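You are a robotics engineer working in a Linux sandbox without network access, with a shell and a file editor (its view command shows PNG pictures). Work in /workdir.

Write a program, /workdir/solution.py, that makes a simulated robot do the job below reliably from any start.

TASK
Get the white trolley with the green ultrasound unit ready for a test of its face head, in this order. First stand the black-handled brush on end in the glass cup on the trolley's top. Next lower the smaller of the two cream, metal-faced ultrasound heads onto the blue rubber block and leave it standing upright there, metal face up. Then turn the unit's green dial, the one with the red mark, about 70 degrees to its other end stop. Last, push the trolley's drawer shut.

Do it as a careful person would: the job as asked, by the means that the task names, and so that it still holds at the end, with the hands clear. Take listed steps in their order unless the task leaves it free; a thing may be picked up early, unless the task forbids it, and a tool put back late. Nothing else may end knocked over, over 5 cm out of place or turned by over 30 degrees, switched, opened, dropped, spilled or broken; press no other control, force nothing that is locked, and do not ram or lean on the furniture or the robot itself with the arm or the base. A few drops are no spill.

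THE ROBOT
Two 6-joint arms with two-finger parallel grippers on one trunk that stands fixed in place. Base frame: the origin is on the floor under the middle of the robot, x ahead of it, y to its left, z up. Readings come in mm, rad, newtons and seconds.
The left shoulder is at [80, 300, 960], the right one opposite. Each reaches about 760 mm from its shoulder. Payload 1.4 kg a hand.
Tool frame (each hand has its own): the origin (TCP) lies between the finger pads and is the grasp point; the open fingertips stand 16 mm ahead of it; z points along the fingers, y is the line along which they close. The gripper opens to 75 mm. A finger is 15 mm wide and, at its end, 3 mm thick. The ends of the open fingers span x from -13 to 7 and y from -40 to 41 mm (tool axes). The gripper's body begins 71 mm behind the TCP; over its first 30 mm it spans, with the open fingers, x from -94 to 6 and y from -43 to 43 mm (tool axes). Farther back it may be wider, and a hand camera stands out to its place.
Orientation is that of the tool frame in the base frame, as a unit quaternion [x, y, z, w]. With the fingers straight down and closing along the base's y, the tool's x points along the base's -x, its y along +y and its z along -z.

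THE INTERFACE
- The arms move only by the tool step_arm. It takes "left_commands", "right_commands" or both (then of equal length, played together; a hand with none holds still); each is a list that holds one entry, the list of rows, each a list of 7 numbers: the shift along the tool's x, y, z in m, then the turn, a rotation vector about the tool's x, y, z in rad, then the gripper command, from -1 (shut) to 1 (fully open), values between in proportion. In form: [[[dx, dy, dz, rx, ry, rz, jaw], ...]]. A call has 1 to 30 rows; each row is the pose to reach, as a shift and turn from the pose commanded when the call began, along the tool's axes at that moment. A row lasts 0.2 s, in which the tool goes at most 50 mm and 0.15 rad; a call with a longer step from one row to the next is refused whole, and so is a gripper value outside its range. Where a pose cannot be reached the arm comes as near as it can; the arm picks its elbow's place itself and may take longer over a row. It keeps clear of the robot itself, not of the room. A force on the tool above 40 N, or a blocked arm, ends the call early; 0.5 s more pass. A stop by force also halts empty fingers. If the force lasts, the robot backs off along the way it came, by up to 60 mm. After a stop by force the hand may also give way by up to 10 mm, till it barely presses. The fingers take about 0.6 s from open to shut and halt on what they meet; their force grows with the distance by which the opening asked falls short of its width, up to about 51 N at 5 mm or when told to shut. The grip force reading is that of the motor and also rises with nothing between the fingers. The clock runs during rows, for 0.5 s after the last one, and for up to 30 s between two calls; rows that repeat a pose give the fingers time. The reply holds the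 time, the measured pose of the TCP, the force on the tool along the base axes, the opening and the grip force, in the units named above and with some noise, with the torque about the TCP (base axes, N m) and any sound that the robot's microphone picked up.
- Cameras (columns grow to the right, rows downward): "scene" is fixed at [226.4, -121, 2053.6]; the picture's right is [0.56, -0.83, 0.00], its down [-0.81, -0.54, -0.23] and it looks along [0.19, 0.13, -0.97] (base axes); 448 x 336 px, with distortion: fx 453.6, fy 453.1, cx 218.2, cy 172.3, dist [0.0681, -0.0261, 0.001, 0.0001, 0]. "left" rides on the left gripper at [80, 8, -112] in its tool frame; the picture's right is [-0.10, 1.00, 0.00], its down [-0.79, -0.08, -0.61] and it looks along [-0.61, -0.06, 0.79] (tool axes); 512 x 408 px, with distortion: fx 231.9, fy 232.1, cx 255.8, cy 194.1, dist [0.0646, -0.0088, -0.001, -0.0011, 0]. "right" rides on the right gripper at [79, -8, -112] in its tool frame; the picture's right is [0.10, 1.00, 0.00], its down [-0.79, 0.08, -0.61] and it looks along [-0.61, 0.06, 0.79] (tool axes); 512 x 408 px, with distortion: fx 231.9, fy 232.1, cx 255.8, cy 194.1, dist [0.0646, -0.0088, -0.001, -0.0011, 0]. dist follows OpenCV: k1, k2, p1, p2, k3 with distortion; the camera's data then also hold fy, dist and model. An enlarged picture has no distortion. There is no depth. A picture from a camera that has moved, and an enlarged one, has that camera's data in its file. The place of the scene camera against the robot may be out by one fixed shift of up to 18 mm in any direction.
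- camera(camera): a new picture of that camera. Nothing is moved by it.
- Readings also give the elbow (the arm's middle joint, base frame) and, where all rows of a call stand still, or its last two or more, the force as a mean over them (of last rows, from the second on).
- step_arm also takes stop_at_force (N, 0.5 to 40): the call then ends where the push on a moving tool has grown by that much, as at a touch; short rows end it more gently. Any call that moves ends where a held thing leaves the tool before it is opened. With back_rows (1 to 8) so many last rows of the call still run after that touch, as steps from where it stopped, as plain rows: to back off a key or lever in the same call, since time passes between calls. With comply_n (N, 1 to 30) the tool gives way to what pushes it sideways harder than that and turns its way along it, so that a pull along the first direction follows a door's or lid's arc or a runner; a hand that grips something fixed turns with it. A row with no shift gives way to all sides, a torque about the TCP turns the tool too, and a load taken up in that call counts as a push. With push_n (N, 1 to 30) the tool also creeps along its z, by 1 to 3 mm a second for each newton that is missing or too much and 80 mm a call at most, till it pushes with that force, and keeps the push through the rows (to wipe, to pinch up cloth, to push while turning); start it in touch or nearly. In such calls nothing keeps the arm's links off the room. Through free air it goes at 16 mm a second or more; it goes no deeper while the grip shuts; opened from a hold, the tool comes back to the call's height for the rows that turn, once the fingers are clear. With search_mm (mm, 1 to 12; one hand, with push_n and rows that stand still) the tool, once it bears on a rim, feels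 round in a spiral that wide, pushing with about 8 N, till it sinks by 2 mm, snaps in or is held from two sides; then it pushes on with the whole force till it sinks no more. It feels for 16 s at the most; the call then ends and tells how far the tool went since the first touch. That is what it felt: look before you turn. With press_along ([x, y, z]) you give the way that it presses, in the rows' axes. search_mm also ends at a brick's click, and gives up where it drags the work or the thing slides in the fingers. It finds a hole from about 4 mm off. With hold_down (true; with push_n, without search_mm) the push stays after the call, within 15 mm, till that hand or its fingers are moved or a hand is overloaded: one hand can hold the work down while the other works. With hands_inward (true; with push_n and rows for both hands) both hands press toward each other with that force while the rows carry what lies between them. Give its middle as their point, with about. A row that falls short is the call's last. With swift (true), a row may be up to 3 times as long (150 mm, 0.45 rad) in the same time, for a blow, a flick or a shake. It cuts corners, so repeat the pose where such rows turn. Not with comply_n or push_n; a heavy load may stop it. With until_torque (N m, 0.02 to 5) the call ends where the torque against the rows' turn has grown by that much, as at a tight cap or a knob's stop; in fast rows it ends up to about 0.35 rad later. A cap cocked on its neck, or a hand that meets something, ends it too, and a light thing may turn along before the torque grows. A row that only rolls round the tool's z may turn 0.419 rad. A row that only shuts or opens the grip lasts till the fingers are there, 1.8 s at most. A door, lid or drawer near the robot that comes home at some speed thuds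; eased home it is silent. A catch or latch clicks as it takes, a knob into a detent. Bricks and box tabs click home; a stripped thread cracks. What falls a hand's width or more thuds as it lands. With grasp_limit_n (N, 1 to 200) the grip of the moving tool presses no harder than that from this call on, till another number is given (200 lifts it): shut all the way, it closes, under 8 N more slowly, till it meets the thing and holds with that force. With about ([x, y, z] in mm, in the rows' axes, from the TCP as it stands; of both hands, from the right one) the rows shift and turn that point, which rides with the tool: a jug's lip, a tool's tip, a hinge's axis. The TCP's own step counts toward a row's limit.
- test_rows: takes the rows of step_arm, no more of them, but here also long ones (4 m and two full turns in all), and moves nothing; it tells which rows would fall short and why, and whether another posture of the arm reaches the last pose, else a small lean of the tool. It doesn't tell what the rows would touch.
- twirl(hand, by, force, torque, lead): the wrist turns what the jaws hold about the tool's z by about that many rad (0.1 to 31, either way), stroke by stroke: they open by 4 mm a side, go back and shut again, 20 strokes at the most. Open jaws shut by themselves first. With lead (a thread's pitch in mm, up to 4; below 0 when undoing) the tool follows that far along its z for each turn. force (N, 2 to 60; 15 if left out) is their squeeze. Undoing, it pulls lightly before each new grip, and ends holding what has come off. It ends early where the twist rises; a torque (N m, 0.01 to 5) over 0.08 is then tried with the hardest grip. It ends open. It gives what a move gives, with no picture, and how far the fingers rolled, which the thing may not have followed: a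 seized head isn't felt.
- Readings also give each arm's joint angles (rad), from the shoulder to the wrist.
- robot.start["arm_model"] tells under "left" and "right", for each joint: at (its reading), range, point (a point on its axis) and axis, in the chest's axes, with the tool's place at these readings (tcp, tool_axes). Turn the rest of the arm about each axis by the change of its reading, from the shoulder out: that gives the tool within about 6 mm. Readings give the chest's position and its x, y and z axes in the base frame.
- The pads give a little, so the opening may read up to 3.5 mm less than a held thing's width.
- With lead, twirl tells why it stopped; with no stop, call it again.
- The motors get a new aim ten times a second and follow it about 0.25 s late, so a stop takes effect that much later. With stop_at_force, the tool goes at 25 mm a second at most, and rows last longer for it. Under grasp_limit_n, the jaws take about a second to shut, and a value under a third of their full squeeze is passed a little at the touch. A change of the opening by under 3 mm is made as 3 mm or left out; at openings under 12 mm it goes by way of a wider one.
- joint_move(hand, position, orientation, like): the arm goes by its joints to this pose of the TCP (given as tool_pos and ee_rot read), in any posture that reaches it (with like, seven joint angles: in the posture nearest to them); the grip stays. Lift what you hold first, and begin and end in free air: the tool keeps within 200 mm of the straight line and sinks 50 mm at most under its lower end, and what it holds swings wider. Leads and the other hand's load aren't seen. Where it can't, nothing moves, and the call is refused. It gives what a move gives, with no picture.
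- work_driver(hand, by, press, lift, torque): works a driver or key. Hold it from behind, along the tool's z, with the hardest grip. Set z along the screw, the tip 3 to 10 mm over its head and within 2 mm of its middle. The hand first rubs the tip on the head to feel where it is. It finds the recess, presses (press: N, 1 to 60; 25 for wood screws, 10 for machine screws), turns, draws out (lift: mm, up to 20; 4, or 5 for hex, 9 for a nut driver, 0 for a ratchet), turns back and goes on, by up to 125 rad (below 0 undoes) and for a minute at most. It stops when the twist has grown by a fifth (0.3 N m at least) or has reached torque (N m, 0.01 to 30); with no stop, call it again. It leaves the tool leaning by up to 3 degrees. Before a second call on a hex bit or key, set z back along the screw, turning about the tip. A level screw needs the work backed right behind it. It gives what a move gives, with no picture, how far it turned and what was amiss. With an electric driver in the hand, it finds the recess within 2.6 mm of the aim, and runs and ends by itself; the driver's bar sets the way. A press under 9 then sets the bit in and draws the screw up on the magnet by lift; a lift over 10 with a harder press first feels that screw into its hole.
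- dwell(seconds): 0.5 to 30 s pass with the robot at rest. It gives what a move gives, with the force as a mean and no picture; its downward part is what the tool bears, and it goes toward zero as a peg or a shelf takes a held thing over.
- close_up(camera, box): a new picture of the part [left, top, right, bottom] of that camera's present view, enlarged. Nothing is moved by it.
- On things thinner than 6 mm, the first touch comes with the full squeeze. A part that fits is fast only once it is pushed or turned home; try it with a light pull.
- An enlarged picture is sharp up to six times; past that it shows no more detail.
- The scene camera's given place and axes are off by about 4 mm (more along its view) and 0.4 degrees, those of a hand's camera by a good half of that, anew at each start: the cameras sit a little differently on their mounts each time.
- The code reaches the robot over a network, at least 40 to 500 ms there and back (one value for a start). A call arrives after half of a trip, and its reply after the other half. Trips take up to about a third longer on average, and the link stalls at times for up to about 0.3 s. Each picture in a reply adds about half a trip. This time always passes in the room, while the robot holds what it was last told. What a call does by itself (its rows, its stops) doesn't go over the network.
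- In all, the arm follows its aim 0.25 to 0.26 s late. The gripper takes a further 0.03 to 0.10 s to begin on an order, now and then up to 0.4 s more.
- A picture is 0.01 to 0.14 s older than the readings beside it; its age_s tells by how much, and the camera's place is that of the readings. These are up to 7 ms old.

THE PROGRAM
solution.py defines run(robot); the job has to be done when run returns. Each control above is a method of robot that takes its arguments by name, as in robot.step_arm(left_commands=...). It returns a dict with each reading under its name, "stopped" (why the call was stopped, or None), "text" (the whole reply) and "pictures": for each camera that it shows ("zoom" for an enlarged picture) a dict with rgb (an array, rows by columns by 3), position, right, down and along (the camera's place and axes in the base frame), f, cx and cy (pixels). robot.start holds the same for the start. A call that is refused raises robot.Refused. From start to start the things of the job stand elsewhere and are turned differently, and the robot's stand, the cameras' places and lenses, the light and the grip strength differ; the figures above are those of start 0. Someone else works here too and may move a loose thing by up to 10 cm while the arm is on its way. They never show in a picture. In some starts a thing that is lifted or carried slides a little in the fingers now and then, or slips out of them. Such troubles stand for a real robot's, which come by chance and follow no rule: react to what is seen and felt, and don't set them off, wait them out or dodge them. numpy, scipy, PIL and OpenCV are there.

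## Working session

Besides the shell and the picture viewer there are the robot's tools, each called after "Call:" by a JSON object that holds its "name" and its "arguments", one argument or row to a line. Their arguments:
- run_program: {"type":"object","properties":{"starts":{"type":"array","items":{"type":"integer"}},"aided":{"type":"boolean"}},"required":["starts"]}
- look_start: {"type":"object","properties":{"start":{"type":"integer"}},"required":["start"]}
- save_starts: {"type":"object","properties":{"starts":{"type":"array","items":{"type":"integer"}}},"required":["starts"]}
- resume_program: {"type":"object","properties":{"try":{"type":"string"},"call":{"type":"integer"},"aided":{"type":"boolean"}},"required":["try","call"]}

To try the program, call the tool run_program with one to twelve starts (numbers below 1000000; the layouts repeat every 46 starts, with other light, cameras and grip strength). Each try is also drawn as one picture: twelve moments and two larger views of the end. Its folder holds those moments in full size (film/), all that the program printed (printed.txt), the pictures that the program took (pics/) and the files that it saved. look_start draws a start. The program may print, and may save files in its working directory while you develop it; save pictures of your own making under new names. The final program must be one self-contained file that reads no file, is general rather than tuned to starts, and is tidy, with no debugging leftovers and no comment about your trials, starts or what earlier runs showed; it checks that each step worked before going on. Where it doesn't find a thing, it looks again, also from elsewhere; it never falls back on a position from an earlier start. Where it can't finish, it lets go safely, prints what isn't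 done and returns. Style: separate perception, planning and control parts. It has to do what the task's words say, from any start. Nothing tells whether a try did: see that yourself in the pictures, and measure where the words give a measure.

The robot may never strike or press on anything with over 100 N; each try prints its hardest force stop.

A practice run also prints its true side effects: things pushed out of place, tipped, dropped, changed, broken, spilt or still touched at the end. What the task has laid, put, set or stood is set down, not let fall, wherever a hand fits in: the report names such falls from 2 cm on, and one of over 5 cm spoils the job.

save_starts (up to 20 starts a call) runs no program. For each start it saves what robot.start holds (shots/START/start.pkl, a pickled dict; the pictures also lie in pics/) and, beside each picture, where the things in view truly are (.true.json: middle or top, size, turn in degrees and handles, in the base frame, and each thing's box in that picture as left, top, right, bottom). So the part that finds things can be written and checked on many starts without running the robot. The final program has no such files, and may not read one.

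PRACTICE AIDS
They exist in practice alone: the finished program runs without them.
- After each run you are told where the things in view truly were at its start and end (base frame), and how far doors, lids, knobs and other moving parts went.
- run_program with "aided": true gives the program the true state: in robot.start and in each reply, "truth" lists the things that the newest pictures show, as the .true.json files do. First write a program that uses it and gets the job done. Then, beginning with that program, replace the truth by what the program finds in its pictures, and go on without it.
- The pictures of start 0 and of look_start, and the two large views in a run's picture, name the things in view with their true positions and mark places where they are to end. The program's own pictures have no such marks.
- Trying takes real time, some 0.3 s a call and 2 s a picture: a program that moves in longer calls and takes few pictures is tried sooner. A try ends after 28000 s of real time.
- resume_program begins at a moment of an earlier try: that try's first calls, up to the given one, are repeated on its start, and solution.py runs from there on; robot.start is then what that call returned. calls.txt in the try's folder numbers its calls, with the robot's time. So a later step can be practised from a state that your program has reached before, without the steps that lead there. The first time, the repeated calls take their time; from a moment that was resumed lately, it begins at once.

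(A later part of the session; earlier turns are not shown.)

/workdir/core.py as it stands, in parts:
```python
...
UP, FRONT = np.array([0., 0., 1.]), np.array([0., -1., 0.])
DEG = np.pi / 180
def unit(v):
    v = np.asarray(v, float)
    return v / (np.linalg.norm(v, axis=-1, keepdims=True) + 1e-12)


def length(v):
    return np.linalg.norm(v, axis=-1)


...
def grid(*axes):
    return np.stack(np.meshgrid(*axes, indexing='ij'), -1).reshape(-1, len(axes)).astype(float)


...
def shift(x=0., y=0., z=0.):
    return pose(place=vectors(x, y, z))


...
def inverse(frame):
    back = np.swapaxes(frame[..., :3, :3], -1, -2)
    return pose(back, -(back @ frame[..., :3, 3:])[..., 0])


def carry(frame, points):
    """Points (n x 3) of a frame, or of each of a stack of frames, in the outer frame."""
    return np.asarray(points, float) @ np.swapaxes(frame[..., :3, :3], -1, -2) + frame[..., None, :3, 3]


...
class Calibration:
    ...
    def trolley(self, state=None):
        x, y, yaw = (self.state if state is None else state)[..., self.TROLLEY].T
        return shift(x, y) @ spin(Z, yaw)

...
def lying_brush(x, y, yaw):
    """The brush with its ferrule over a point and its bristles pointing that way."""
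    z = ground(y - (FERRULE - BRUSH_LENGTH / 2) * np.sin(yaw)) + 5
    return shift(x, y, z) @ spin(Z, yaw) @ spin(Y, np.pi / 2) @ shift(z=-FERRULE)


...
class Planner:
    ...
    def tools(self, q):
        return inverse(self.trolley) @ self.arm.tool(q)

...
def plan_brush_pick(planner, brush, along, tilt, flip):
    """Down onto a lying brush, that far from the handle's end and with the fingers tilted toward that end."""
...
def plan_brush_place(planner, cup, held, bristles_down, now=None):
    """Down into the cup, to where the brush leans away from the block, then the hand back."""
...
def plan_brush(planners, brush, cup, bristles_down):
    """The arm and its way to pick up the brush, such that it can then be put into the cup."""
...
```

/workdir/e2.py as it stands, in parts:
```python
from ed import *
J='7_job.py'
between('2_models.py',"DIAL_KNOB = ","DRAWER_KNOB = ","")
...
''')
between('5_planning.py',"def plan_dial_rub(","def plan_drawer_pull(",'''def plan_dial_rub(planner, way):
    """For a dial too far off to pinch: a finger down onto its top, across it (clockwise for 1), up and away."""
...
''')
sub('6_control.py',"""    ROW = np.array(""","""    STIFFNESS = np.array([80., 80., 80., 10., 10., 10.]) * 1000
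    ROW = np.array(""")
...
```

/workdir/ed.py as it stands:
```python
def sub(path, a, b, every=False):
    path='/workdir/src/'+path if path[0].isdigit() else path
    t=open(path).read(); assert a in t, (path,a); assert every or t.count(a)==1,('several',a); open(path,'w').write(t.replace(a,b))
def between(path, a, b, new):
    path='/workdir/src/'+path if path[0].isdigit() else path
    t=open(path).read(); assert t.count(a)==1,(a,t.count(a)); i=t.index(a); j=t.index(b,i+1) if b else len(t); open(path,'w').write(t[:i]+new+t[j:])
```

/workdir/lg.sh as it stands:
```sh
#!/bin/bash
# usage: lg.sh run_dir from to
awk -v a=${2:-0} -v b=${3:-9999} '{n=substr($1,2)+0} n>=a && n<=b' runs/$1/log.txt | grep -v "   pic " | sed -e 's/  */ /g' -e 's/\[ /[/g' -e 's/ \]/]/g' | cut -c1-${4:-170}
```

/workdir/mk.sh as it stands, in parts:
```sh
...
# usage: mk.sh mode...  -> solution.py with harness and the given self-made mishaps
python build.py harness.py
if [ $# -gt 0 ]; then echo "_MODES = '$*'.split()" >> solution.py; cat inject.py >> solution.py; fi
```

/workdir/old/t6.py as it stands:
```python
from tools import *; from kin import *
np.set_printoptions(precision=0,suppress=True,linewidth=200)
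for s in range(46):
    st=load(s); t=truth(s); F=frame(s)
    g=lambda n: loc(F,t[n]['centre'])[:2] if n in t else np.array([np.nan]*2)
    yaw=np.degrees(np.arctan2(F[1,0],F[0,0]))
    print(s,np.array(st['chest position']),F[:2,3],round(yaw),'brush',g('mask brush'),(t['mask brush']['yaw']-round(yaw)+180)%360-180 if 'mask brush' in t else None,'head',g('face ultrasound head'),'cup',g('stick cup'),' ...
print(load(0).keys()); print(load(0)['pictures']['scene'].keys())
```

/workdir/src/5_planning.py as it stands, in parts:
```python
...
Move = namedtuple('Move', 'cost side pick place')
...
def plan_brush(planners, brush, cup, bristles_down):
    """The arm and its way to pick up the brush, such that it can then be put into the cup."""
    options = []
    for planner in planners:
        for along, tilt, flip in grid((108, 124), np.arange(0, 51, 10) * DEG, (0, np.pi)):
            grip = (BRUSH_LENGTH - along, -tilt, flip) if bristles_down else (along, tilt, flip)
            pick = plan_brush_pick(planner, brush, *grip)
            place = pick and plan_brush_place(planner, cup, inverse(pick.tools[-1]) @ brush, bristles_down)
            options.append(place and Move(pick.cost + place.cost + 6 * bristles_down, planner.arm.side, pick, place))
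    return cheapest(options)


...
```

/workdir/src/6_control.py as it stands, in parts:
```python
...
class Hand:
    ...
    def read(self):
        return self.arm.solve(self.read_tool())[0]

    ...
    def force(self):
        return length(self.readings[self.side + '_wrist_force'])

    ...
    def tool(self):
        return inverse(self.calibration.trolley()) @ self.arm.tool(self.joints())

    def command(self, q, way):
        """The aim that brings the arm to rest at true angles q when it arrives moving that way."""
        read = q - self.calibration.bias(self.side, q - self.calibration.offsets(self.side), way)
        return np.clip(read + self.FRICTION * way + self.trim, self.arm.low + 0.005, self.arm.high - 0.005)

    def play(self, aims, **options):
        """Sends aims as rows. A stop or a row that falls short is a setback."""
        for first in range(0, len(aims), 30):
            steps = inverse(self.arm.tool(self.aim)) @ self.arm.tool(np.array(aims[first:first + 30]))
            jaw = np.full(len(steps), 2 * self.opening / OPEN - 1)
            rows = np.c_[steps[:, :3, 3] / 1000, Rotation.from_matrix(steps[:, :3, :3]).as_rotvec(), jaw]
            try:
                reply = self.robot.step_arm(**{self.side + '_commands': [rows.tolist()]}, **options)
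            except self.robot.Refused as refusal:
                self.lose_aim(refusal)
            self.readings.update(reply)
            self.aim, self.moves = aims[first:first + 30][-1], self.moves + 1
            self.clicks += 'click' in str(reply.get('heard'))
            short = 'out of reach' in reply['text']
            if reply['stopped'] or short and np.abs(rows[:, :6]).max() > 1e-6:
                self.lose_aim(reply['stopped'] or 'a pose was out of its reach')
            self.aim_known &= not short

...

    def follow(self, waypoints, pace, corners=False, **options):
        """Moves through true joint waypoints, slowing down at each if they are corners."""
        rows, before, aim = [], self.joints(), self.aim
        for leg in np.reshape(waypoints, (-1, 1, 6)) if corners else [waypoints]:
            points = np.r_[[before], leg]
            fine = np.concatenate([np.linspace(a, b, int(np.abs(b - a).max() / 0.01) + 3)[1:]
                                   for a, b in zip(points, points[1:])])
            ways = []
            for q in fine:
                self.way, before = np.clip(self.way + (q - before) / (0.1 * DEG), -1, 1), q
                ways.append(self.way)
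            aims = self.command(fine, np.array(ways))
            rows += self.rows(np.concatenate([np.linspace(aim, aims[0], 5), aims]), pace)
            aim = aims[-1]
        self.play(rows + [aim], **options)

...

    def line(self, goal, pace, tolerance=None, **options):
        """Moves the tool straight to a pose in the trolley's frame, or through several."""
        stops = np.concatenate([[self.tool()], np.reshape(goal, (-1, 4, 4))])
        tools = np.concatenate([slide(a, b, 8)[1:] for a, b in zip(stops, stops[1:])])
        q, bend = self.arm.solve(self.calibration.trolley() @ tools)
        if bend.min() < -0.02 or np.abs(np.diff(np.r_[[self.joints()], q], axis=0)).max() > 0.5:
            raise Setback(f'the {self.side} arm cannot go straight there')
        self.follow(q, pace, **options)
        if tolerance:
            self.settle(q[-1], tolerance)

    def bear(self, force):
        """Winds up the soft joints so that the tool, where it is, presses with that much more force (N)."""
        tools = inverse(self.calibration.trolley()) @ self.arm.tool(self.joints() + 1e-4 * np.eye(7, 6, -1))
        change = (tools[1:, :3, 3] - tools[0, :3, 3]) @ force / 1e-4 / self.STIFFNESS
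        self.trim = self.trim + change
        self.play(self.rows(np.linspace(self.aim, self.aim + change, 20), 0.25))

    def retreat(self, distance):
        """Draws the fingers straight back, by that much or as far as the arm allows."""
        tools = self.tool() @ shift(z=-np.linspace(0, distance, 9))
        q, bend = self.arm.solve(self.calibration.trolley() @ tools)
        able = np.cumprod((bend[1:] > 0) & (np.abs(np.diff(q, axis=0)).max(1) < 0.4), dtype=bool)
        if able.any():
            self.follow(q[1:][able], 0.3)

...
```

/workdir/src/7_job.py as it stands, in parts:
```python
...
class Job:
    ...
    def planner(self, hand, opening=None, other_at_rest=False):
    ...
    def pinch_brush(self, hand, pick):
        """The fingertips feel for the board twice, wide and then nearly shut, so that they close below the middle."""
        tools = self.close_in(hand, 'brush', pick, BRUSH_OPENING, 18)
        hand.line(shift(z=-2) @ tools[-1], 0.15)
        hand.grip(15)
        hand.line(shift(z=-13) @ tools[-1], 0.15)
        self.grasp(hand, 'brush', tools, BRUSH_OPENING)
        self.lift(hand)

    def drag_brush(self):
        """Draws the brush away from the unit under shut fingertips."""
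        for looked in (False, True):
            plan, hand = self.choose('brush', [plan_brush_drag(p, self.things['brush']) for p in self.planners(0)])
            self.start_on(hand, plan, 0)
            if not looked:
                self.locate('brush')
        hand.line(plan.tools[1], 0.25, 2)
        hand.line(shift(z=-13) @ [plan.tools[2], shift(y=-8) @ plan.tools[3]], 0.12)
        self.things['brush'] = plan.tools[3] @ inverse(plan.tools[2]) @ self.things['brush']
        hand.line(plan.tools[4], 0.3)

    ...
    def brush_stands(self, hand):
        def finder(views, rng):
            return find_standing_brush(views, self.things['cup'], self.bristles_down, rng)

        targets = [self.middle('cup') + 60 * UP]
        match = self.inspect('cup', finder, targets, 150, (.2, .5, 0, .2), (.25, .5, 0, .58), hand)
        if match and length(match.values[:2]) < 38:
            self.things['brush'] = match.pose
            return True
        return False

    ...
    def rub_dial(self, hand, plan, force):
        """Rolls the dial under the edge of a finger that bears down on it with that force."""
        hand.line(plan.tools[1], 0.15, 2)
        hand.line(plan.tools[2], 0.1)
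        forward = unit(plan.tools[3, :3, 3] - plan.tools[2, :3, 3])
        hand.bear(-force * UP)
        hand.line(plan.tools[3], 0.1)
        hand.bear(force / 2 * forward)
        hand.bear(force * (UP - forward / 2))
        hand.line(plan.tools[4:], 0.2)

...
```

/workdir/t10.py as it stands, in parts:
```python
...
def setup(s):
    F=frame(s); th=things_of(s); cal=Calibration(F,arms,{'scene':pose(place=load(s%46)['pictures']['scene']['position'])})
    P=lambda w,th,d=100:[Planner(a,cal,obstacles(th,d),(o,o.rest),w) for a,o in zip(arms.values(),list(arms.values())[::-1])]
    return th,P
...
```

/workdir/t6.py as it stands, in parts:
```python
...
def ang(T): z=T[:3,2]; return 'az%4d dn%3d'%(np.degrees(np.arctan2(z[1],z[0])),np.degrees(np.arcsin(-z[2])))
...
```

```bash
cd /workdir && ./lg.sh 019_start19 0 150 170 | grep -v "plan_view\|settle" | head -130
```

```text
[0] TRUE mask brush ((47, 11, 770), 0, 0)
[0] TRUE stick cup ((-240, 201, 810), -90, 0)
[0] TRUE face ultrasound head ((-108, 14, 834), 23, 0)
[0] TRUE test block ((-230, 96, 783), -90, 0)
[0] TRUE ultrasound unit head dial 0.0
[0] TRUE white trolley drawer 100.0
[0] TRUE ultrasound unit start button -0.0
[3] align n153 f0.85 [0. -0.1 0.1] [5.9 8.9 -2.8]
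[3] align n144 f0.80 [0. 0.1 -4.6] [-83.2 -3.4 -3.3]
[3] align n168 f0.93 [-0.2 0. 0.1] [-5.6 -1.4 -5.4]
[4] TRUE ultrasound unit power button -0.0
[4] align n241 f0.90 [-0.2 -0. 0.] [-3.5 3.5 -6.2]
[6] travel right at [-371.4 -686.1 1037.9] miss [-0.4 0.2 -1.5] [0.3 0. -0.2] w75.0 F[2. -0.1 0.5] dq [0.2 0. 0.3 0.2 0.3 -0.1] 5.0s
[8] travel left at [-129.5 -48.7 1041.4] miss [0.6 0.2 0.2] [-0.1 -0.1 -0.1] w75.0 F[-6.2 2.8 -4.5] dq [-0.1 0. 0.1 0.1 -0.1 -0.2] 5.7s
[9] align n197 f0.84 [0.3 -4.9 2.1] [-0.8 -2.3 9.6]
[9] find_head Match(v[-106.12, 14.4] z765 s[99 99 109] f[99 89 59] e1814) 
[10] travel left at [-338.8 50.3 1058.1] miss [0.5 1.1 0.7] [0.1 -0.4 -0.2] w75.0 F[1.1 -0.5 1.2] dq [0.4 0.2 0.1 0.4 0.3 0.5] 4.5s
[11] align n119 f0.74 [-0.1 -0.1 -0.2] [-1.5 3.4 0.1]
[11] find_head Match(v[-106.24, 14.33] z765 s[99 99 124] f[98 84 61] e3883) 
[12] travel left at [-246. -169.9 925.7] miss [1.3 -2.3 0.7] [-0.5 -0.5 0.1] w75.0 F[-2.2 3.9 0.2] dq [0.1 0.2 0.4 0.1 0.1 0.4] 6.2s
[13] align n126 f0.80 [-0.2 -0.2 -0.3] [-3.2 2.1 -2.]
[13] find_head Match(v[-106.35, 14.43] z765 s[99 99 124] f[99 85 61] e6206) 
[14] travel left at [-385.2 151.9 1036.] miss [-1.9 -1.4 -3.4] [-0.4 0.6 0.1] w75.0 F[1.7 -0.7 -0.4] dq [-0.1 0.1 0.8 -0.1 0.1 -0.1] 7.0s
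[15] travel right at [-278.2 -126.4 1033.2] miss [0.7 -0. 4.4] [0.3 -0.5 -0.] w75.0 F[-0.7 -1.6 0.] dq [-0. -0.3 0.1 0.2 0.1 -0.1] 6.9s
[16] align n125 f0.76 [-4.4 0.7 1.2] [17. -2.6 -24.1]
[16] find_head Match(v[-107.03, 14.52] z765 s[99 99 124] f[98 83 59] e7612) 
[17] travel right at [-349.5 -179.6 967.1] miss [-0.9 -0.8 -2.7] [-0.3 0.2 0.] w75.0 F[2.6 2. 0.4] dq [0. -0.1 0.2 -0. 0. -0.] 8.3s
[18] align n150 f0.89 [-0.3 1. 0.4] [-0.1 -1.7 1.8]
[18] find_head Match(v[-107.7, 14.5] z765 s[99 99 124] f[98 81 58] e8972) 2.4s
[19] travel right at [-51.8 -231.7 901.8] miss [0.8 0. 1.3] [0.1 -0.3 -0.2] w75.0 F[-8.7 -3.3 -0.4] dq [-0. -0.1 -0.2 -0.4 -0.2 -0.1] 7.0s
[20] align n207 f0.83 [0.4 0.5 0.3] [4.1 7.4 17.8]
[20] find_head Match(v[-107.92, 14.31] z765 s[99 99 123] f[98 81 58] e10509) 2.7s
[20] find_head Match(v[-108.01, 14.25] z765 s[99 99 123] f[98 81 58] e10502) 2.8s
[20] find_block Match(v[-230.21, 95.05, 0.02] z765 s[99] f[95] e5752) 
[20] find_cup Match(v[-239.44, 203.24] z765 s[99 84 100] f[91 98 67] e10546) 
[20] find_lying_brush Match(v[87.6, 11.56, 6.28] z770 s[99 99 99 72] f[96 69 80 83] e6889) 4.8s
[21] align n27 f0.34 [-0.1 -0. 0.] [-0.1 0. 0.1]
[21] align n49 f0.61 [-0.2 0.6 -0.1] [-3.3 -1.6 -0.8]
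[23] find_drawer Match(v[102.09] z708 s[99 99] f[50 97] e97) 
[24] travel right at [-145.6 -191. 859.1] miss [-2.3 -1.4 -4.7] [-0.7 0.6 0.1] w75.0 F[1.3 1.9 0.6] dq [0.1 0.3 0.2 0.5 -0. 0.] 5.6s
[26] align n117 f0.76 [-0.3 0.2 -0.1] [3.3 -2. -0.9]
[27] find_drawer Match(v[101.75] z708 s[99 99] f[80 99] e602) 
[30] find_lying_brush Match(v[86.29, 11.26, -0.01] z770 s[99 99 99 80] f[96 93 95 83] e1850) 
[30] plan_brush_shift None 
[31] travel right at [-366. -673.8 1039.] miss [-0.2 2.9 -0.4] [0.3 0.3 -0.1] w75.0 F[2.9 0.9 2.1] dq [-0.5 -0.1 -0. 0.3 0.1 0.6] 8.7s
[32] grip (28.0,) left at [-386.5 151.1 1035.6] w28.3 F[-0.5 -0.3 -1.2] 2.2s
[33] travel left at [-18.7 -20. 851.9] miss [0.2 0.5 5.] [-0.1 -0.5 -0.2] w28.3 F[-4.5 2.5 1.1] dq [-0.1 -1.3 -1.6 1. -0.1 0.3] 8.2s
[34] align n8 f0.13 [0. 0. -0.] [-0.1 -0.1 -0.5]
[34] align n32 f0.60 [0.1 0.1 0.2] [-1.1 4.5 -0.3]
[34] find_lying_brush Match(v[90.35, 11.27, 0.01] z770 s[97 0 0 43] f[98 0 63 81] e1921) 
[34] PRINT Setback: the brush is not where it was
[36] align n0 f0.00 [0. -0. 0.] [0. 0. 0.]
[36] align n28 f0.98 [1.1 -0.8 -0.6] [2.7 0.8 2.5]
[38] find_lying_brush Match(v[87.37, 10.99, 6.29] z770 s[99 99 99 49] f[98 75 98 80] e1960) 
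[38] plan_brush_shift None 
[39] grip (28.0,) left at [-18.1 -17. 852.3] w28.3 F[-4.8 2. 1.] 3.8s
[40] travel left at [-18.2 -21.7 850.5] miss [-0.6 -0.2 3.6] [-0.2 -0.3 -0.2] w28.3 F[-7.5 3.1 -0.6] dq [0. -1.3 -1.8 -1. -0.1 -0.2] 2.2s
[41] align n15 f0.21 [0. -0. 0.] [0.1 0.3 0.3]
[41] align n45 f0.72 [0. 0.1 0.3] [-1.4 3.3 -1.5]
[41] find_lying_brush Match(v[86.01, 12.16, 6.29] z770 s[99 46 62 49] f[97 45 83 79] e2089) 
[41] PRINT Setback: the brush is not where it was
[42] travel left at [-387.4 158.2 1038.9] miss [-2.2 -0.7 -0.5] [-0.1 -0. -0.3] w28.3 F[3.5 0.1 2.] dq [0.1 0.6 0.6 -0. 0.1 0.4] 8.8s
[43] align n35 f0.48 [0. 0. -0.] [-0.3 -0.3 -0.3]
[46] find_lying_brush Match(v[88.54, 10.74, 6.28] z770 s[99 99 99 80] f[99 90 99 84] e391) 
[46] plan_brush_shift None 
[47] grip (28.0,) left at [-387.4 158.1 1038.8] w28.3 F[1.9 0. 1.4] 4.3s
[48] travel left at [-15.5 -23.8 852.2] miss [1.1 -2.4 5.3] [-0.2 -0.7 -0.3] w28.3 F[-8.1 3. 1.2] dq [0.2 -1. -1. 0.8 -0. -0.1] 8.6s
[49] align n46 f0.61 [0.1 0.1 0.1] [-0.2 1.3 -0.6]
[49] find_lying_brush Match(v[87.72, 10.71, 6.28] z770 s[99 81 69 54] f[98 75 90 80] e2481) 
[52] line left at [-0.9 -5.4 800.9] miss [2.3 -0.1 1.4] [-0.2 -0.6 -0.2] w28.3 F[-4.5 2.4 0.2] 7.7s
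[53] align n3 f0.07 [-0. -0.1 0.] [0.1 0. 0.5]
[53] align n9 f0.23 [-0.1 0.2 0.1] [-0.1 1.2 -2.1]
[53] find_lying_brush Match(v[90.87, 6.5, 6.28] z770 s[99 99 99 41] f[97 58 56 78] e1897) 
[54] line left at [3.7 -7.3 794.] miss [-1.3 -2.9 13.] [0.4 -0.4 -0.2] w28.3 F[-4.6 -0.8 3.5] 6.5s
[55] TRUE mask brush ((48, 16, 770), -5, 0)
[55] grip (15,) left at [5.5 -2.7 792.3] w15.2 F[0. 0.1 1.7] 2.1s
[56] line left at [5.9 -0.2 782.5] miss [1. 4.1 12.5] [0.6 -0.8 0.6] w15.2 F[-1.6 0.2 2.9] 4.9s
[57] grip (0, 35) left at [8.5 -1.3 777.] w0.0 F[-0.9 1.1 1.5] 2.6s
[57] PRINT Setback: the brush is not in the fingers
[58] TRUE mask brush ((48, 18, 770), -7, 0)
[58] grip (28.0,) left at [7.6 6.6 785.9] w27.6 F[-0.6 1.8 2.3] 2.2s
[60] align n41 f0.55 [-0. -0.2 0.] [-0.1 -0.7 1.1]
[62] find_lying_brush Match(v[88.91, 13.39, -0.12] z770 s[99 99 99 56] f[98 73 74 79] e3756) 
[62] plan_brush_shift None 
[62] plan_brush_drag Plan(c4.5 clr11 p[-29.6 -2.3 827.5] z[66.4 66.4 -34.2]) 
[62] plan_brush_drag None 
[63] grip (0,) left at [-20.8 -22.4 813.5] w0.0 F[-0.3 0.8 -0.9] 5.0s
[64] travel left at [-31.6 -31. 822.1] miss [-2. 1.3 -5.4] [0.2 0.7 -0.2] w0.0 F[5.6 -2.3 -2.1] dq [-0.1 -0.3 0.6 0.3 -0.2 0.2] 3.6s
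[65] align n56 f0.58 [-0. -0. -0.1] [0.3 -0.7 0.1]
[67] find_lying_brush Match(v[86.83, 13.71, -0.12] z770 s[96 99 99 73] f[98 72 99 82] e1813) 
[67] plan_brush_drag Plan(c4.7 clr10 p[-31.8 -2.6 827.5] z[66.4 66.4 -34.2]) 
[67] plan_brush_drag None 
[68] grip (0,) left at [-31.5 -31.5 821.9] w0.0 F[6.3 -2.4 -2.7] 3.1s
[69] travel left at [-34.1 -31.3 820.3] miss [-2.4 1.3 -7.1] [0.1 0.5 0.] w0.0 F[3.6 -0.3 -2.8] dq [-0. -0.5 0.6 0.2 -0.1 0.1] 
[71] line left at [-30. 14.2 791.9] miss [1.7 -0.2 0.4] [-0.3 -0.5 -0.1] w0.0 F[-4.1 1.2 2.3] 5.7s
[72] TRUE mask brush ((48, 17, 770), -6, 0)
[72] line left at [-31. -4.7 770.6] miss [0.7 0.9 1.1] [0.1 -0.5 0.3] w0.0 F[-4.9 2.8 2.3] 5.4s
[73] line left at [-32.5 -0.6 819.] miss [-0.8 2. -8.5] [0.3 0.6 -0.1] w0.0 F[3.6 -2.3 -3.] 3.5s
[74] align n1 f0.07 [-0. -0. -0.] [0. -0.1 -0.]
[74] align n6 f0.39 [0.2 0. 0.2] [-0.1 3.3 -0.]
[76] find_lying_brush Match(v[88.59, 12.65, 6.18] z770 s[91 99 99 71] f[99 89 99 84] e336) 
[76] plan_brush_shift None 
[76] plan_brush_drag Plan(c4.4 clr13 p[-30.2 -5.1 827.5] z[66.4 66.4 -34.2]) 
[76] plan_brush_drag None 
[77] grip (0,) left at [-32.5 -0.6 819.] w0.0 F[3.9 -1.7 -2.1] 3.6s
[78] travel left at [-30.1 -35. 829.1] miss [0. 0.1 1.6] [-0. -0. -0.1] w0.0 F[-4.5 2.8 1.6] dq [-0. -0.3 -0.3 -0.2 -0.1 -0.2] 2.1s
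[79] align n55 f0.54 [-0. -0.1 0.] [-0.1 -0.4 0.]
[81] find_lying_brush Match(v[87.41, 12.63, 6.17] z770 s[98 99 99 69] f[97 71 99 82] e2127) 
[81] plan_brush_drag Plan(c4.5 clr12 p[-31.2 -4.1 827.5] z[66.4 66.4 -34.2]) 
[81] plan_brush_drag None 
[82] grip (0,) left at [-30.2 -35. 829.1] w0.0 F[-4.9 3.5 2.] 3.6s
[83] travel left at [-33.7 -33.4 824.5] miss [-2.4 0.7 -3.] [0.2 0.2 -0.] w0.0 F[1.9 -0.2 0.6] dq [0. -0.1 0.9 0.4 0.1 -0.1] 
[85] line left at [-30.2 12.6 792.7] miss [1.1 -0.3 1.2] [0. -0.2 0.1] w0.0 F[-4.3 2. 1.7] 5.3s
[86] TRUE mask brush ((48, 16, 770), -6, 0)
[86] line left at [-32.3 -4. 770.4] miss [-1.1 3.1 0.9] [0.6 -0.1 1.] w0.0 F[-4.6 2.1 2.9] 5.8s
[87] line left at [-33.5 -2.6 819.1] miss [-2.3 1.5 -8.4] [0.6 1. 0.] w0.0 F[3.8 -1.6 -3.] 2.8s
[88] align n0 f0.00 [-0. -0. -0.] [0. -0. -0.]
[88] align n3 f0.18 [0.2 0. 0.2] [-0.1 3.3 0.]
[90] find_lying_brush Match(v[88.28, 11.75, 6.19] z770 s[91 99 99 71] f[94 89 99 79] e398) 
[90] plan_brush_shift None 
[90] plan_brush_drag Plan(c4.3 clr13 p[-30.6 -7.3 827.5] z[66.4 66.4 -34.2]) 
[90] plan_brush_drag None 
[91] grip (0,) left at [-33.5 -2.6 819.] w0.0 F[2.8 -1.9 -2.8] 3.5s
[92] travel left at [-30.9 -36.8 829.5] miss [-0.3 0.5 2.1] [-0.1 -0.2 0.2] w0.0 F[-3.3 2.1 1.9] dq [-0. -0.3 -0.1 0.2 0.2 0.3] 2.6s
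[93] align n66 f0.58 [0. -0.1 -0.1] [0.2 -0.3 0.5]
[95] find_lying_brush Match(v[89.23, 12.46, 6.18] z770 s[99 99 99 70] f[98 71 99 81] e2211) 
[95] plan_brush_drag Plan(c4.4 clr12 p[-29.5 -5.2 827.5] z[66.4 66.4 -34.2]) 
[95] plan_brush_drag None 
[96] grip (0,) left at [-31. -37.5 829.7] w0.0 F[-0.5 1. 1.6] 3.0s
[97] travel left at [-28.5 -36.5 830.3] miss [1. -1.3 2.8] [0.1 -0.6 0.] w0.0 F[-3.2 1.4 1.9] dq [-0.1 -0.1 0.2 0.5 -0.3 0.2] 
```

```bash
cd /workdir && cat > t30.py <<'EOF'
from t10 import *
import core
for s,b in ((19,None),(19,(88,13.4,-7)),(19,(88,14,8)),(24,None),(15,None),(16,None)):
    th,P=setup(s)
    if b: th['brush']=lying_brush(b[0],b[1],b[2]*DEG)
    p=P(28,th)[0]; print(s,b,'head',th['head'][:2,3],'brush',carry(th['brush'],[(0,0,0),(0,0,175)])[:,:2].ravel())
    for along in (15,25,35,51,67):
        line='  %d:'%along
        for tilt in range(0,61,10):
          for flip in (0,np.pi):
            pick=plan_brush_pick(p,th['brush'],along,tilt*DEG,flip)
            if pick:
                place=plan_brush_place(p,th['cup'],inverse(pick.tools[-1])@th['brush'],True)
                line+=' t%d%s L%d c%.0f/%d %s'%(tilt,'f' if flip else '',round(np.degrees(np.arcsin(abs(pick.tools[-1][2,1]))/1)),pick.cost,pick.clearance,'P%.0f'%place.cost if place else '-')
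        print(line)
    m=plan_brush([p],th['brush'],th['cup'],True); print('   now:',m and (m.cost,m.pick.cost,ang(m.pick.tools[-1])))
EOF
python t30.py
```

```text
19 None head [-108.   14.] brush [-40.  11. 134.  11.]
  15:
  25:
  35:
  51:
  67:
   now: (np.float64(18.7929611183338), np.float64(12.265249973852253), 'az  48 dn 41')
19 (88, 13.4, -7) head [-108.   14.] brush [-39.  29. 135.   8.]
  15:
  25:
  35:
  51:
  67:
   now: None
19 (88, 14, 8) head [-108.   14.] brush [-39.  -4. 135.  21.]
  15:
  25:
  35:
  51:
  67:
   now: (np.float64(12.07379814598025), np.float64(5.724268125028026), 'az  30 dn 46')
24 None head [-190.   11.] brush [-97.   2.  77.  20.]
  15:
  25:
  35:
  51:
  67:
   now: (np.float64(13.902311638787342), np.float64(6.4801281569683775), 'az  55 dn 58')
15 None head [-216.    8.] brush [-80.  15.  94.   9.]
  15: t0 L15 c3/11 -
  25:
  35:
  51:
  67:
   now: (np.float64(11.516828349463793), np.float64(1.897395652167651), 'az  23 dn 67')
16 None head [-190.   11.] brush [-40.  11. 134.  11.]
  15:
  25:
  35:
  51:
  67:
   now: (np.float64(11.38476144873366), np.float64(1.6751737412141292), 'az  25 dn 67')
```

```bash
cd /workdir && sed -i 's/along,tilt\*DEG,flip/along,-tilt*DEG,flip/' t30.py && python t30.py
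```

```text
19 None head [-108.   14.] brush [-40.  11. 134.  11.]
  15: t30 L40 c10/10 P1
  25: t30 L35 c8/10 P0 t40 L45 c13/8 P1
  35: t30 L30 c8/6 P1 t40 L40 c11/8 P1
  51: t30 L40 c12/6 P1
  67:
   now: (np.float64(18.7929611183338), np.float64(12.265249973852253), 'az  48 dn 41')
19 (88, 13.4, -7) head [-108.   14.] brush [-39.  29. 135.   8.]
  15: t20 L35 c9/4 P0
  25: t20 L45 c13/8 P1 t30 L45 c14/4 P1
  35:
  51:
  67:
   now: None
19 (88, 14, 8) head [-108.   14.] brush [-39.  -4. 135.  21.]
  15: t30 L30 c6/14 P1 t40 L35 c9/10 P0 t50 L40 c12/8 P0
  25: t30 L25 c4/13 P1 t40 L30 c7/8 P1 t50 L40 c11/10 P1
  35: t30 L20 c3/12 P0 t40 L30 c6/13 P1 t50 L35 c10/8 P0
  51: t40 L20 c6/5 P0 t50 L30 c9/6 P1
  67: t40 L30 c9/4 P1
   now: (np.float64(12.07379814598025), np.float64(5.724268125028026), 'az  30 dn 46')
24 None head [-190.   11.] brush [-97.   2.  77.  20.]
  15: t20 L25 c4/11 P1 t30 L25 c5/10 P1 t40 L30 c7/8 P1 t50 L40 c13/5 P1
  25: t20 L25 c5/8 P1 t30 L30 c6/10 P1 t40 L30 c8/6 P1 t50 L40 c13/4 P1
  35: t20 L25 c5/7 P1 t30 L30 c7/6 P1 t40 L40 c11/7 P1
  51: t20 L25 c6/8 P1 t30 L35 c8/9 P1 t40 L45 c14/4 P1
  67: t30 L35 c8/10 P2
   now: (np.float64(13.902311638787342), np.float64(6.4801281569683775), 'az  55 dn 58')
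15 None head [-216.    8.] brush [-80.  15.  94.   9.]
  15: t0 L15 c3/11 - t10 L30 c6/7 P5 t20 L45 c12/9 P3
  25: t10 L25 c5/8 - t20 L40 c10/7 P2
  35: t10 L20 c3/11 - t20 L35 c9/6 P3
  51: t10 L10 c1/18 - t20 L25 c5/7 P3 t30 L45 c13/5 P3
  67: t10 L15 c3/27 - t20 L10 c2/10 P4 t30 L35 c8/8 P1
   now: (np.float64(11.516828349463793), np.float64(1.897395652167651), 'az  23 dn 67')
16 None head [-190.   11.] brush [-40.  11. 134.  11.]
  15: t10 L20 c3/12 - t20 L30 c7/6 P1 t30 L45 c14/5 P1
  25: t10 L10 c3/11 P3 t20 L30 c6/12 P1 t30 L40 c12/4 P1
  35: t20 L25 c4/14 P1 t30 L35 c10/4 P2
  51: t20 L10 c2/11 P4 t30 L30 c6/10 P1
  67: t20 L10 c1/20 - t30 L20 c4/9 P4 t40 L35 c10/4 P2
   now: (np.float64(11.38476144873366), np.float64(1.6751737412141292), 'az  25 dn 67')
```

```bash
cd /workdir && cat > e3.py <<'EOF'
from ed import *
J='7_job.py'; C='6_control.py'
between(C,"    def bear(self, force):","    def retreat(","")
sub(C,'''    def play(self, aims, **options):''','''    def strain(self, q, force):
        """How far the aim has to lie beyond angles q for the soft joints to press with a force (N) at the tool."""
        places = (inverse(self.calibration.trolley()) @ self.arm.tool(q[:, None] + 1e-4 * np.eye(7, 6, -1)))[..., :3, 3]
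        return (places[:, 1:] - places[:, :1]) @ force / 1e-4 / self.STIFFNESS

    def play(self, aims, **options):''')
sub(C,"def follow(self, waypoints, pace, corners=False, **options):","def follow(self, waypoints, pace, corners=False, force=0 * UP):")
sub(C,"aims = self.command(fine, np.array(ways))","aims = self.command(fine, np.array(ways)) + self.strain(fine, force)")
sub(C,"self.play(rows + [aim], **options)","self.play(rows + [aim])")
sub(C,'''    def line(self, goal, pace, tolerance=None, **options):
        """Moves the tool straight to a pose in the trolley's frame, or through several."""''','''    def line(self, goal, pace, tolerance=None, force=0 * UP):
        """Moves the tool straight to a pose in the trolley's frame, or through several, pressing with a force."""''')
sub(C,"self.follow(q, pace, **options)","self.follow(q, pace, force=force)")
sub(J,'''        forward = unit(plan.tools[3, :3, 3] - plan.tools[2, :3, 3])
        hand.bear(-force * UP)
        hand.line(plan.tools[3], 0.1)
        hand.bear(force / 2 * forward)
        hand.bear(force * (UP - forward / 2))
''','''        hand.line(hand.tool(), 0.25, force=-force * UP)
        hand.line(plan.tools[3], 0.1, force=force * (unit(plan.tools[3, :3, 3] - plan.tools[2, :3, 3]) / 2 - UP))
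''')
sub(J,"hand.line(shift(z=-13) @ tools[-1], 0.15)","hand.line(shift(z=-2) @ tools[-1], 0.15, force=-3 * UP)")
sub(J,"hand.line(shift(z=-13) @ [plan.tools[2], shift(y=-8) @ plan.tools[3]], 0.12)","""hand.line(shift(z=-8) @ plan.tools[2], 0.12)
        hand.line(shift(y=-6, z=-6) @ plan.tools[3], 0.12, force=FRONT - 3 * UP)""")
sub(J,"length(match.values[:2]) < 38","length(match.values[:2]) < 48")
sub('5_planning.py',"""        for along, tilt, flip in grid((108, 124), np.arange(0, 51, 10) * DEG, (0, np.pi)):
""","""        for along, tilt, flip in grid((108, 124) + (140, 152) * bristles_down, np.arange(0, 51, 10) * DEG, (0, np.pi)):
""")
sub('5_planning.py',"""            options.append(place and Move(pick.cost + place.cost + 6 * bristles_down, planner.arm.side, pick, place))
""","""            awkward = 6 * bristles_down + max(along - 124, 0) / 20
            options.append(place and Move(pick.cost + place.cost + awkward, planner.arm.side, pick, place))
""")
t=open('harness.py').read(); t=''.join(l for l in t.splitlines(True) if "'bear'" not in l); open('harness.py','w').write(t)
EOF
python e3.py && python build.py && python t30.py | grep "now\|head" && ./mk.sh
```

```text
2037 lines; longest 120
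19 None head [-108.   14.] brush [-40.  11. 134.  11.]
   now: (np.float64(14.898815844788842), np.float64(7.526315844788843), 'az  40 dn 48')
19 (88, 13.4, -7) head [-108.   14.] brush [-39.  29. 135.   8.]
   now: (np.float64(20.265075720157917), np.float64(11.661710706626343), 'az  53 dn 46')
19 (88, 14, 8) head [-108.   14.] brush [-39.  -4. 135.  21.]
   now: (np.float64(10.436823953628231), np.float64(3.4012072750326876), 'az  38 dn 54')
24 None head [-190.   11.] brush [-97.   2.  77.  20.]
   now: (np.float64(13.270790906923033), np.float64(4.893337853100835), 'az  55 dn 58')
15 None head [-216.    8.] brush [-80.  15.  94.   9.]
   now: (np.float64(11.516828349463793), np.float64(1.897395652167651), 'az  23 dn 67')
16 None head [-190.   11.] brush [-40.  11. 134.  11.]
   now: (np.float64(11.38476144873366), np.float64(1.6751737412141292), 'az  25 dn 67')
2037 lines; longest 120
```

Call:
{"name": "run_program", "arguments": {
  "starts": [19,65,61],
  "aided": true
}}

```text
start 19: the program ran to its end; ended at 380 s after 166 calls; force stops 0; side effects: none; picture: runs/020_start19/film.png
truly, at the start (base frame, mm): mask brush middle [697.0, 275.0, 770.0], turned 0.0 degrees; stick cup middle [410.0, 465.0, 810.0], turned -90.0 degrees; face ultrasound head middle [542.0, 278.0, 834.0], turned 23.0 degrees; test block middle [420.0, 360.0, 783.0], turned -90.0 degrees; ultrasound unit head dial middle [820.0, 314.0, 853.0], turned to 0.0 degrees (shut 0.0, open 70.0); white trolley drawer middle [650.0, 264.0, 671.0], slid to 100.0 (shut 0.0, open 270.0); eye shield middle [479.0, 324.0, 654.0], turned -4.0 degrees; eye shield middle [481.0, 256.0, 654.0], turned 4.0 degrees; lip wands box middle [415.0, 560.0, 796.0], turned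 0.0 degrees; ultrasound unit start button middle [695.0, 323.0, 857.0], slid to -0.0 (shut 0.0, open 2.0); body ultrasound head middle [535.0, 510.0, 1106.0], turned -90.0 degrees; gel pad sachet middle [634.0, 259.0, 651.0], turned -1.0 degrees; ultrasound unit middle [695.0, 455.0, 979.0], turned 0.0 degrees; skin prep bottle middle [405.0, 375.0, 481.0], turned -42.0 degrees
truly, at the end (base frame, mm): mask brush middle [392.0, 475.0, 853.0], turned -35.0 degrees; stick cup middle [410.0, 465.0, 810.0], turned -90.0 degrees; face ultrasound head middle [420.0, 358.0, 870.0], turned 23.0 degrees; test block middle [420.0, 360.0, 783.0], turned -90.0 degrees; ultrasound unit head dial middle [820.0, 314.0, 853.0], turned to 69.3 degrees (shut 0.0, open 70.0); white trolley drawer middle [650.0, 364.0, 671.0], slid to -0.0 (shut 0.0, open 270.0); body ultrasound head middle [535.0, 510.0, 1106.0], turned -90.0 degrees; lip wands box middle [415.0, 560.0, 796.0], turned 0.0 degrees; ultrasound unit power button middle [555.0, 323.0, 857.0], slid to -0.0 (shut 0.0, open 2.0)
truly, parts that move: ultrasound unit head dial turns from 0 (shut) to 70 (open) degrees: 0 at the start, 0 to 70 on the way, 69.3 at the end; white trolley drawer slides from 0 (shut) to 270 (open) mm: 100 at the start, -0 to 100 on the way, -0 at the end; ultrasound unit start button slides from 0 (shut) to 2 (open) mm: -0 at the start, -0 to -0 on the way, -0 at the end; ultrasound unit power button slides from 0 (shut) to 2 (open) mm: -0 at the start, -0 to -0 on the way, -0 at the end
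Setback: the brush is not standing in the cup
The job is done.
calls 166 pics 78 649s

start 65: the program ran to its end; ended at 298 s after 124 calls; force stops 0; side effects: none; picture: runs/020_start65/film.png
truly, at the start (base frame, mm): mask brush middle [697.0, 275.0, 770.0], turned 0.0 degrees; stick cup middle [410.0, 465.0, 810.0], turned -90.0 degrees; face ultrasound head middle [542.0, 278.0, 834.0], turned 23.0 degrees; test block middle [420.0, 360.0, 783.0], turned -90.0 degrees; ultrasound unit head dial middle [820.0, 314.0, 853.0], turned to 0.0 degrees (shut 0.0, open 70.0); white trolley drawer middle [650.0, 264.0, 671.0], slid to 100.0 (shut 0.0, open 270.0); ultrasound unit power button middle [555.0, 323.0, 857.0], slid to -0.0 (shut 0.0, open 2.0); eye shield middle [479.0, 324.0, 654.0], turned -4.0 degrees; lip wands box middle [415.0, 560.0, 796.0], turned 0.0 degrees; eye shield middle [481.0, 256.0, 654.0], turned 4.0 degrees; ultrasound unit start button middle [695.0, 323.0, 857.0], slid to -0.0 (shut 0.0, open 2.0); body ultrasound head middle [535.0, 510.0, 1106.0], turned -90.0 degrees; gel pad sachet middle [634.0, 259.0, 651.0], turned -1.0 degrees; gel pad sachet middle [635.0, 394.0, 651.0], turned -1.0 degrees; ultrasound unit middle [695.0, 455.0, 979.0], turned 0.0 degrees; skin prep bottle middle [405.0, 375.0, 481.0], turned -42.0 degrees
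truly, at the end (base frame, mm): mask brush middle [397.0, 476.0, 848.0], turned -45.0 degrees; stick cup middle [410.0, 465.0, 810.0], turned -90.0 degrees; face ultrasound head middle [423.0, 361.0, 870.0], turned 22.0 degrees; test block middle [420.0, 360.0, 783.0], turned -90.0 degrees; ultrasound unit head dial middle [820.0, 314.0, 853.0], turned to 68.8 degrees (shut 0.0, open 70.0); white trolley drawer middle [650.0, 364.0, 671.0], slid to -0.0 (shut 0.0, open 270.0); body ultrasound head middle [535.0, 510.0, 1106.0], turned -90.0 degrees; lip wands box middle [415.0, 560.0, 796.0], turned 0.0 degrees; ultrasound unit power button middle [555.0, 323.0, 857.0], slid to -0.0 (shut 0.0, open 2.0)
truly, parts that move: ultrasound unit head dial turns from 0 (shut) to 70 (open) degrees: 0 at the start, 0 to 69.4 on the way, 68.8 at the end; white trolley drawer slides from 0 (shut) to 270 (open) mm: 100 at the start, -0 to 100 on the way, -0 at the end; ultrasound unit power button slides from 0 (shut) to 2 (open) mm: -0 at the start, -0 to -0 on the way, -0 at the end; ultrasound unit start button slides from 0 (shut) to 2 (open) mm: -0 at the start, -0 to -0 on the way, -0 at the end
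The job is done.
calls 124 pics 52 523s

start 61: the program ran to its end; ended at 833 s after 330 calls; force stops 0; side effects: none; picture: runs/020_start61/film.png
truly, at the start (base frame, mm): mask brush middle [607.0, 326.0, 770.0], turned -2.0 degrees; stick cup middle [387.0, 527.0, 810.0], turned 88.0 degrees; face ultrasound head middle [384.0, 322.0, 834.0], turned 179.0 degrees; test block middle [370.0, 410.0, 783.0], turned -90.0 degrees; ultrasound unit head dial middle [770.0, 364.0, 853.0], turned to 0.0 degrees (shut 0.0, open 70.0); white trolley drawer middle [600.0, 314.0, 671.0], slid to 100.0 (shut 0.0, open 270.0); ultrasound unit power button middle [505.0, 373.0, 857.0], slid to -0.0 (shut 0.0, open 2.0); eye shield middle [431.0, 306.0, 654.0], turned 4.0 degrees; eye shield middle [429.0, 374.0, 654.0], turned -4.0 degrees; lip wands box middle [365.0, 610.0, 796.0], turned 0.0 degrees; ultrasound unit start button middle [645.0, 373.0, 857.0], slid to -0.0 (shut 0.0, open 2.0); gel pad sachet middle [584.0, 309.0, 651.0], turned -1.0 degrees; gel pad sachet middle [585.0, 444.0, 651.0], turned -1.0 degrees; body ultrasound head middle [485.0, 560.0, 1106.0], turned -90.0 degrees; ultrasound unit middle [645.0, 505.0, 979.0], turned 0.0 degrees; skin prep bottle middle [355.0, 425.0, 481.0], turned -42.0 degrees
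truly, at the end (base frame, mm): mask brush middle [399.0, 543.0, 848.0], turned -141.0 degrees; stick cup middle [387.0, 527.0, 810.0], turned 88.0 degrees; face ultrasound head middle [384.0, 322.0, 834.0], turned 179.0 degrees; test block middle [370.0, 410.0, 783.0], turned -90.0 degrees; ultrasound unit head dial middle [770.0, 364.0, 853.0], turned to 0.0 degrees (shut 0.0, open 70.0); white trolley drawer middle [600.0, 214.0, 671.0], slid to 200.2 (shut 0.0, open 270.0); body ultrasound head middle [485.0, 560.0, 1106.0], turned -90.0 degrees; ultrasound unit power button middle [505.0, 373.0, 857.0], slid to -0.0 (shut 0.0, open 2.0); lip wands box middle [365.0, 610.0, 796.0], turned 0.0 degrees; ultrasound unit middle [645.0, 505.0, 979.0], turned 0.0 degrees; ultrasound unit start button middle [645.0, 373.0, 857.0], slid to -0.0 (shut 0.0, open 2.0); eye shield middle [430.0, 346.0, 654.0], turned 3.0 degrees; eye shield middle [429.0, 274.0, 654.0], turned -4.0 degrees
truly, parts that move: ultrasound unit head dial turns from 0 (shut) to 70 (open) degrees: 0 at the start, 0 to 0 on the way, 0 at the end; white trolley drawer slides from 0 (shut) to 270 (open) mm: 100 at the start, 100 to 200.2 on the way, 200.2 at the end; ultrasound unit power button slides from 0 (shut) to 2 (open) mm: -0 at the start, -0 to -0 on the way, -0 at the end; ultrasound unit start button slides from 0 (shut) to 2 (open) mm: -0 at the start, -0 to -0 on the way, -0 at the end
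Setback: the brush is not standing in the cup
Setback: the brush is not where it was
Stopped: the brush is out of reach. Not done: stand the brush in the cup; set the face head on the block; turn the dial; shut the drawer
calls 330 pics 190 1301s
```

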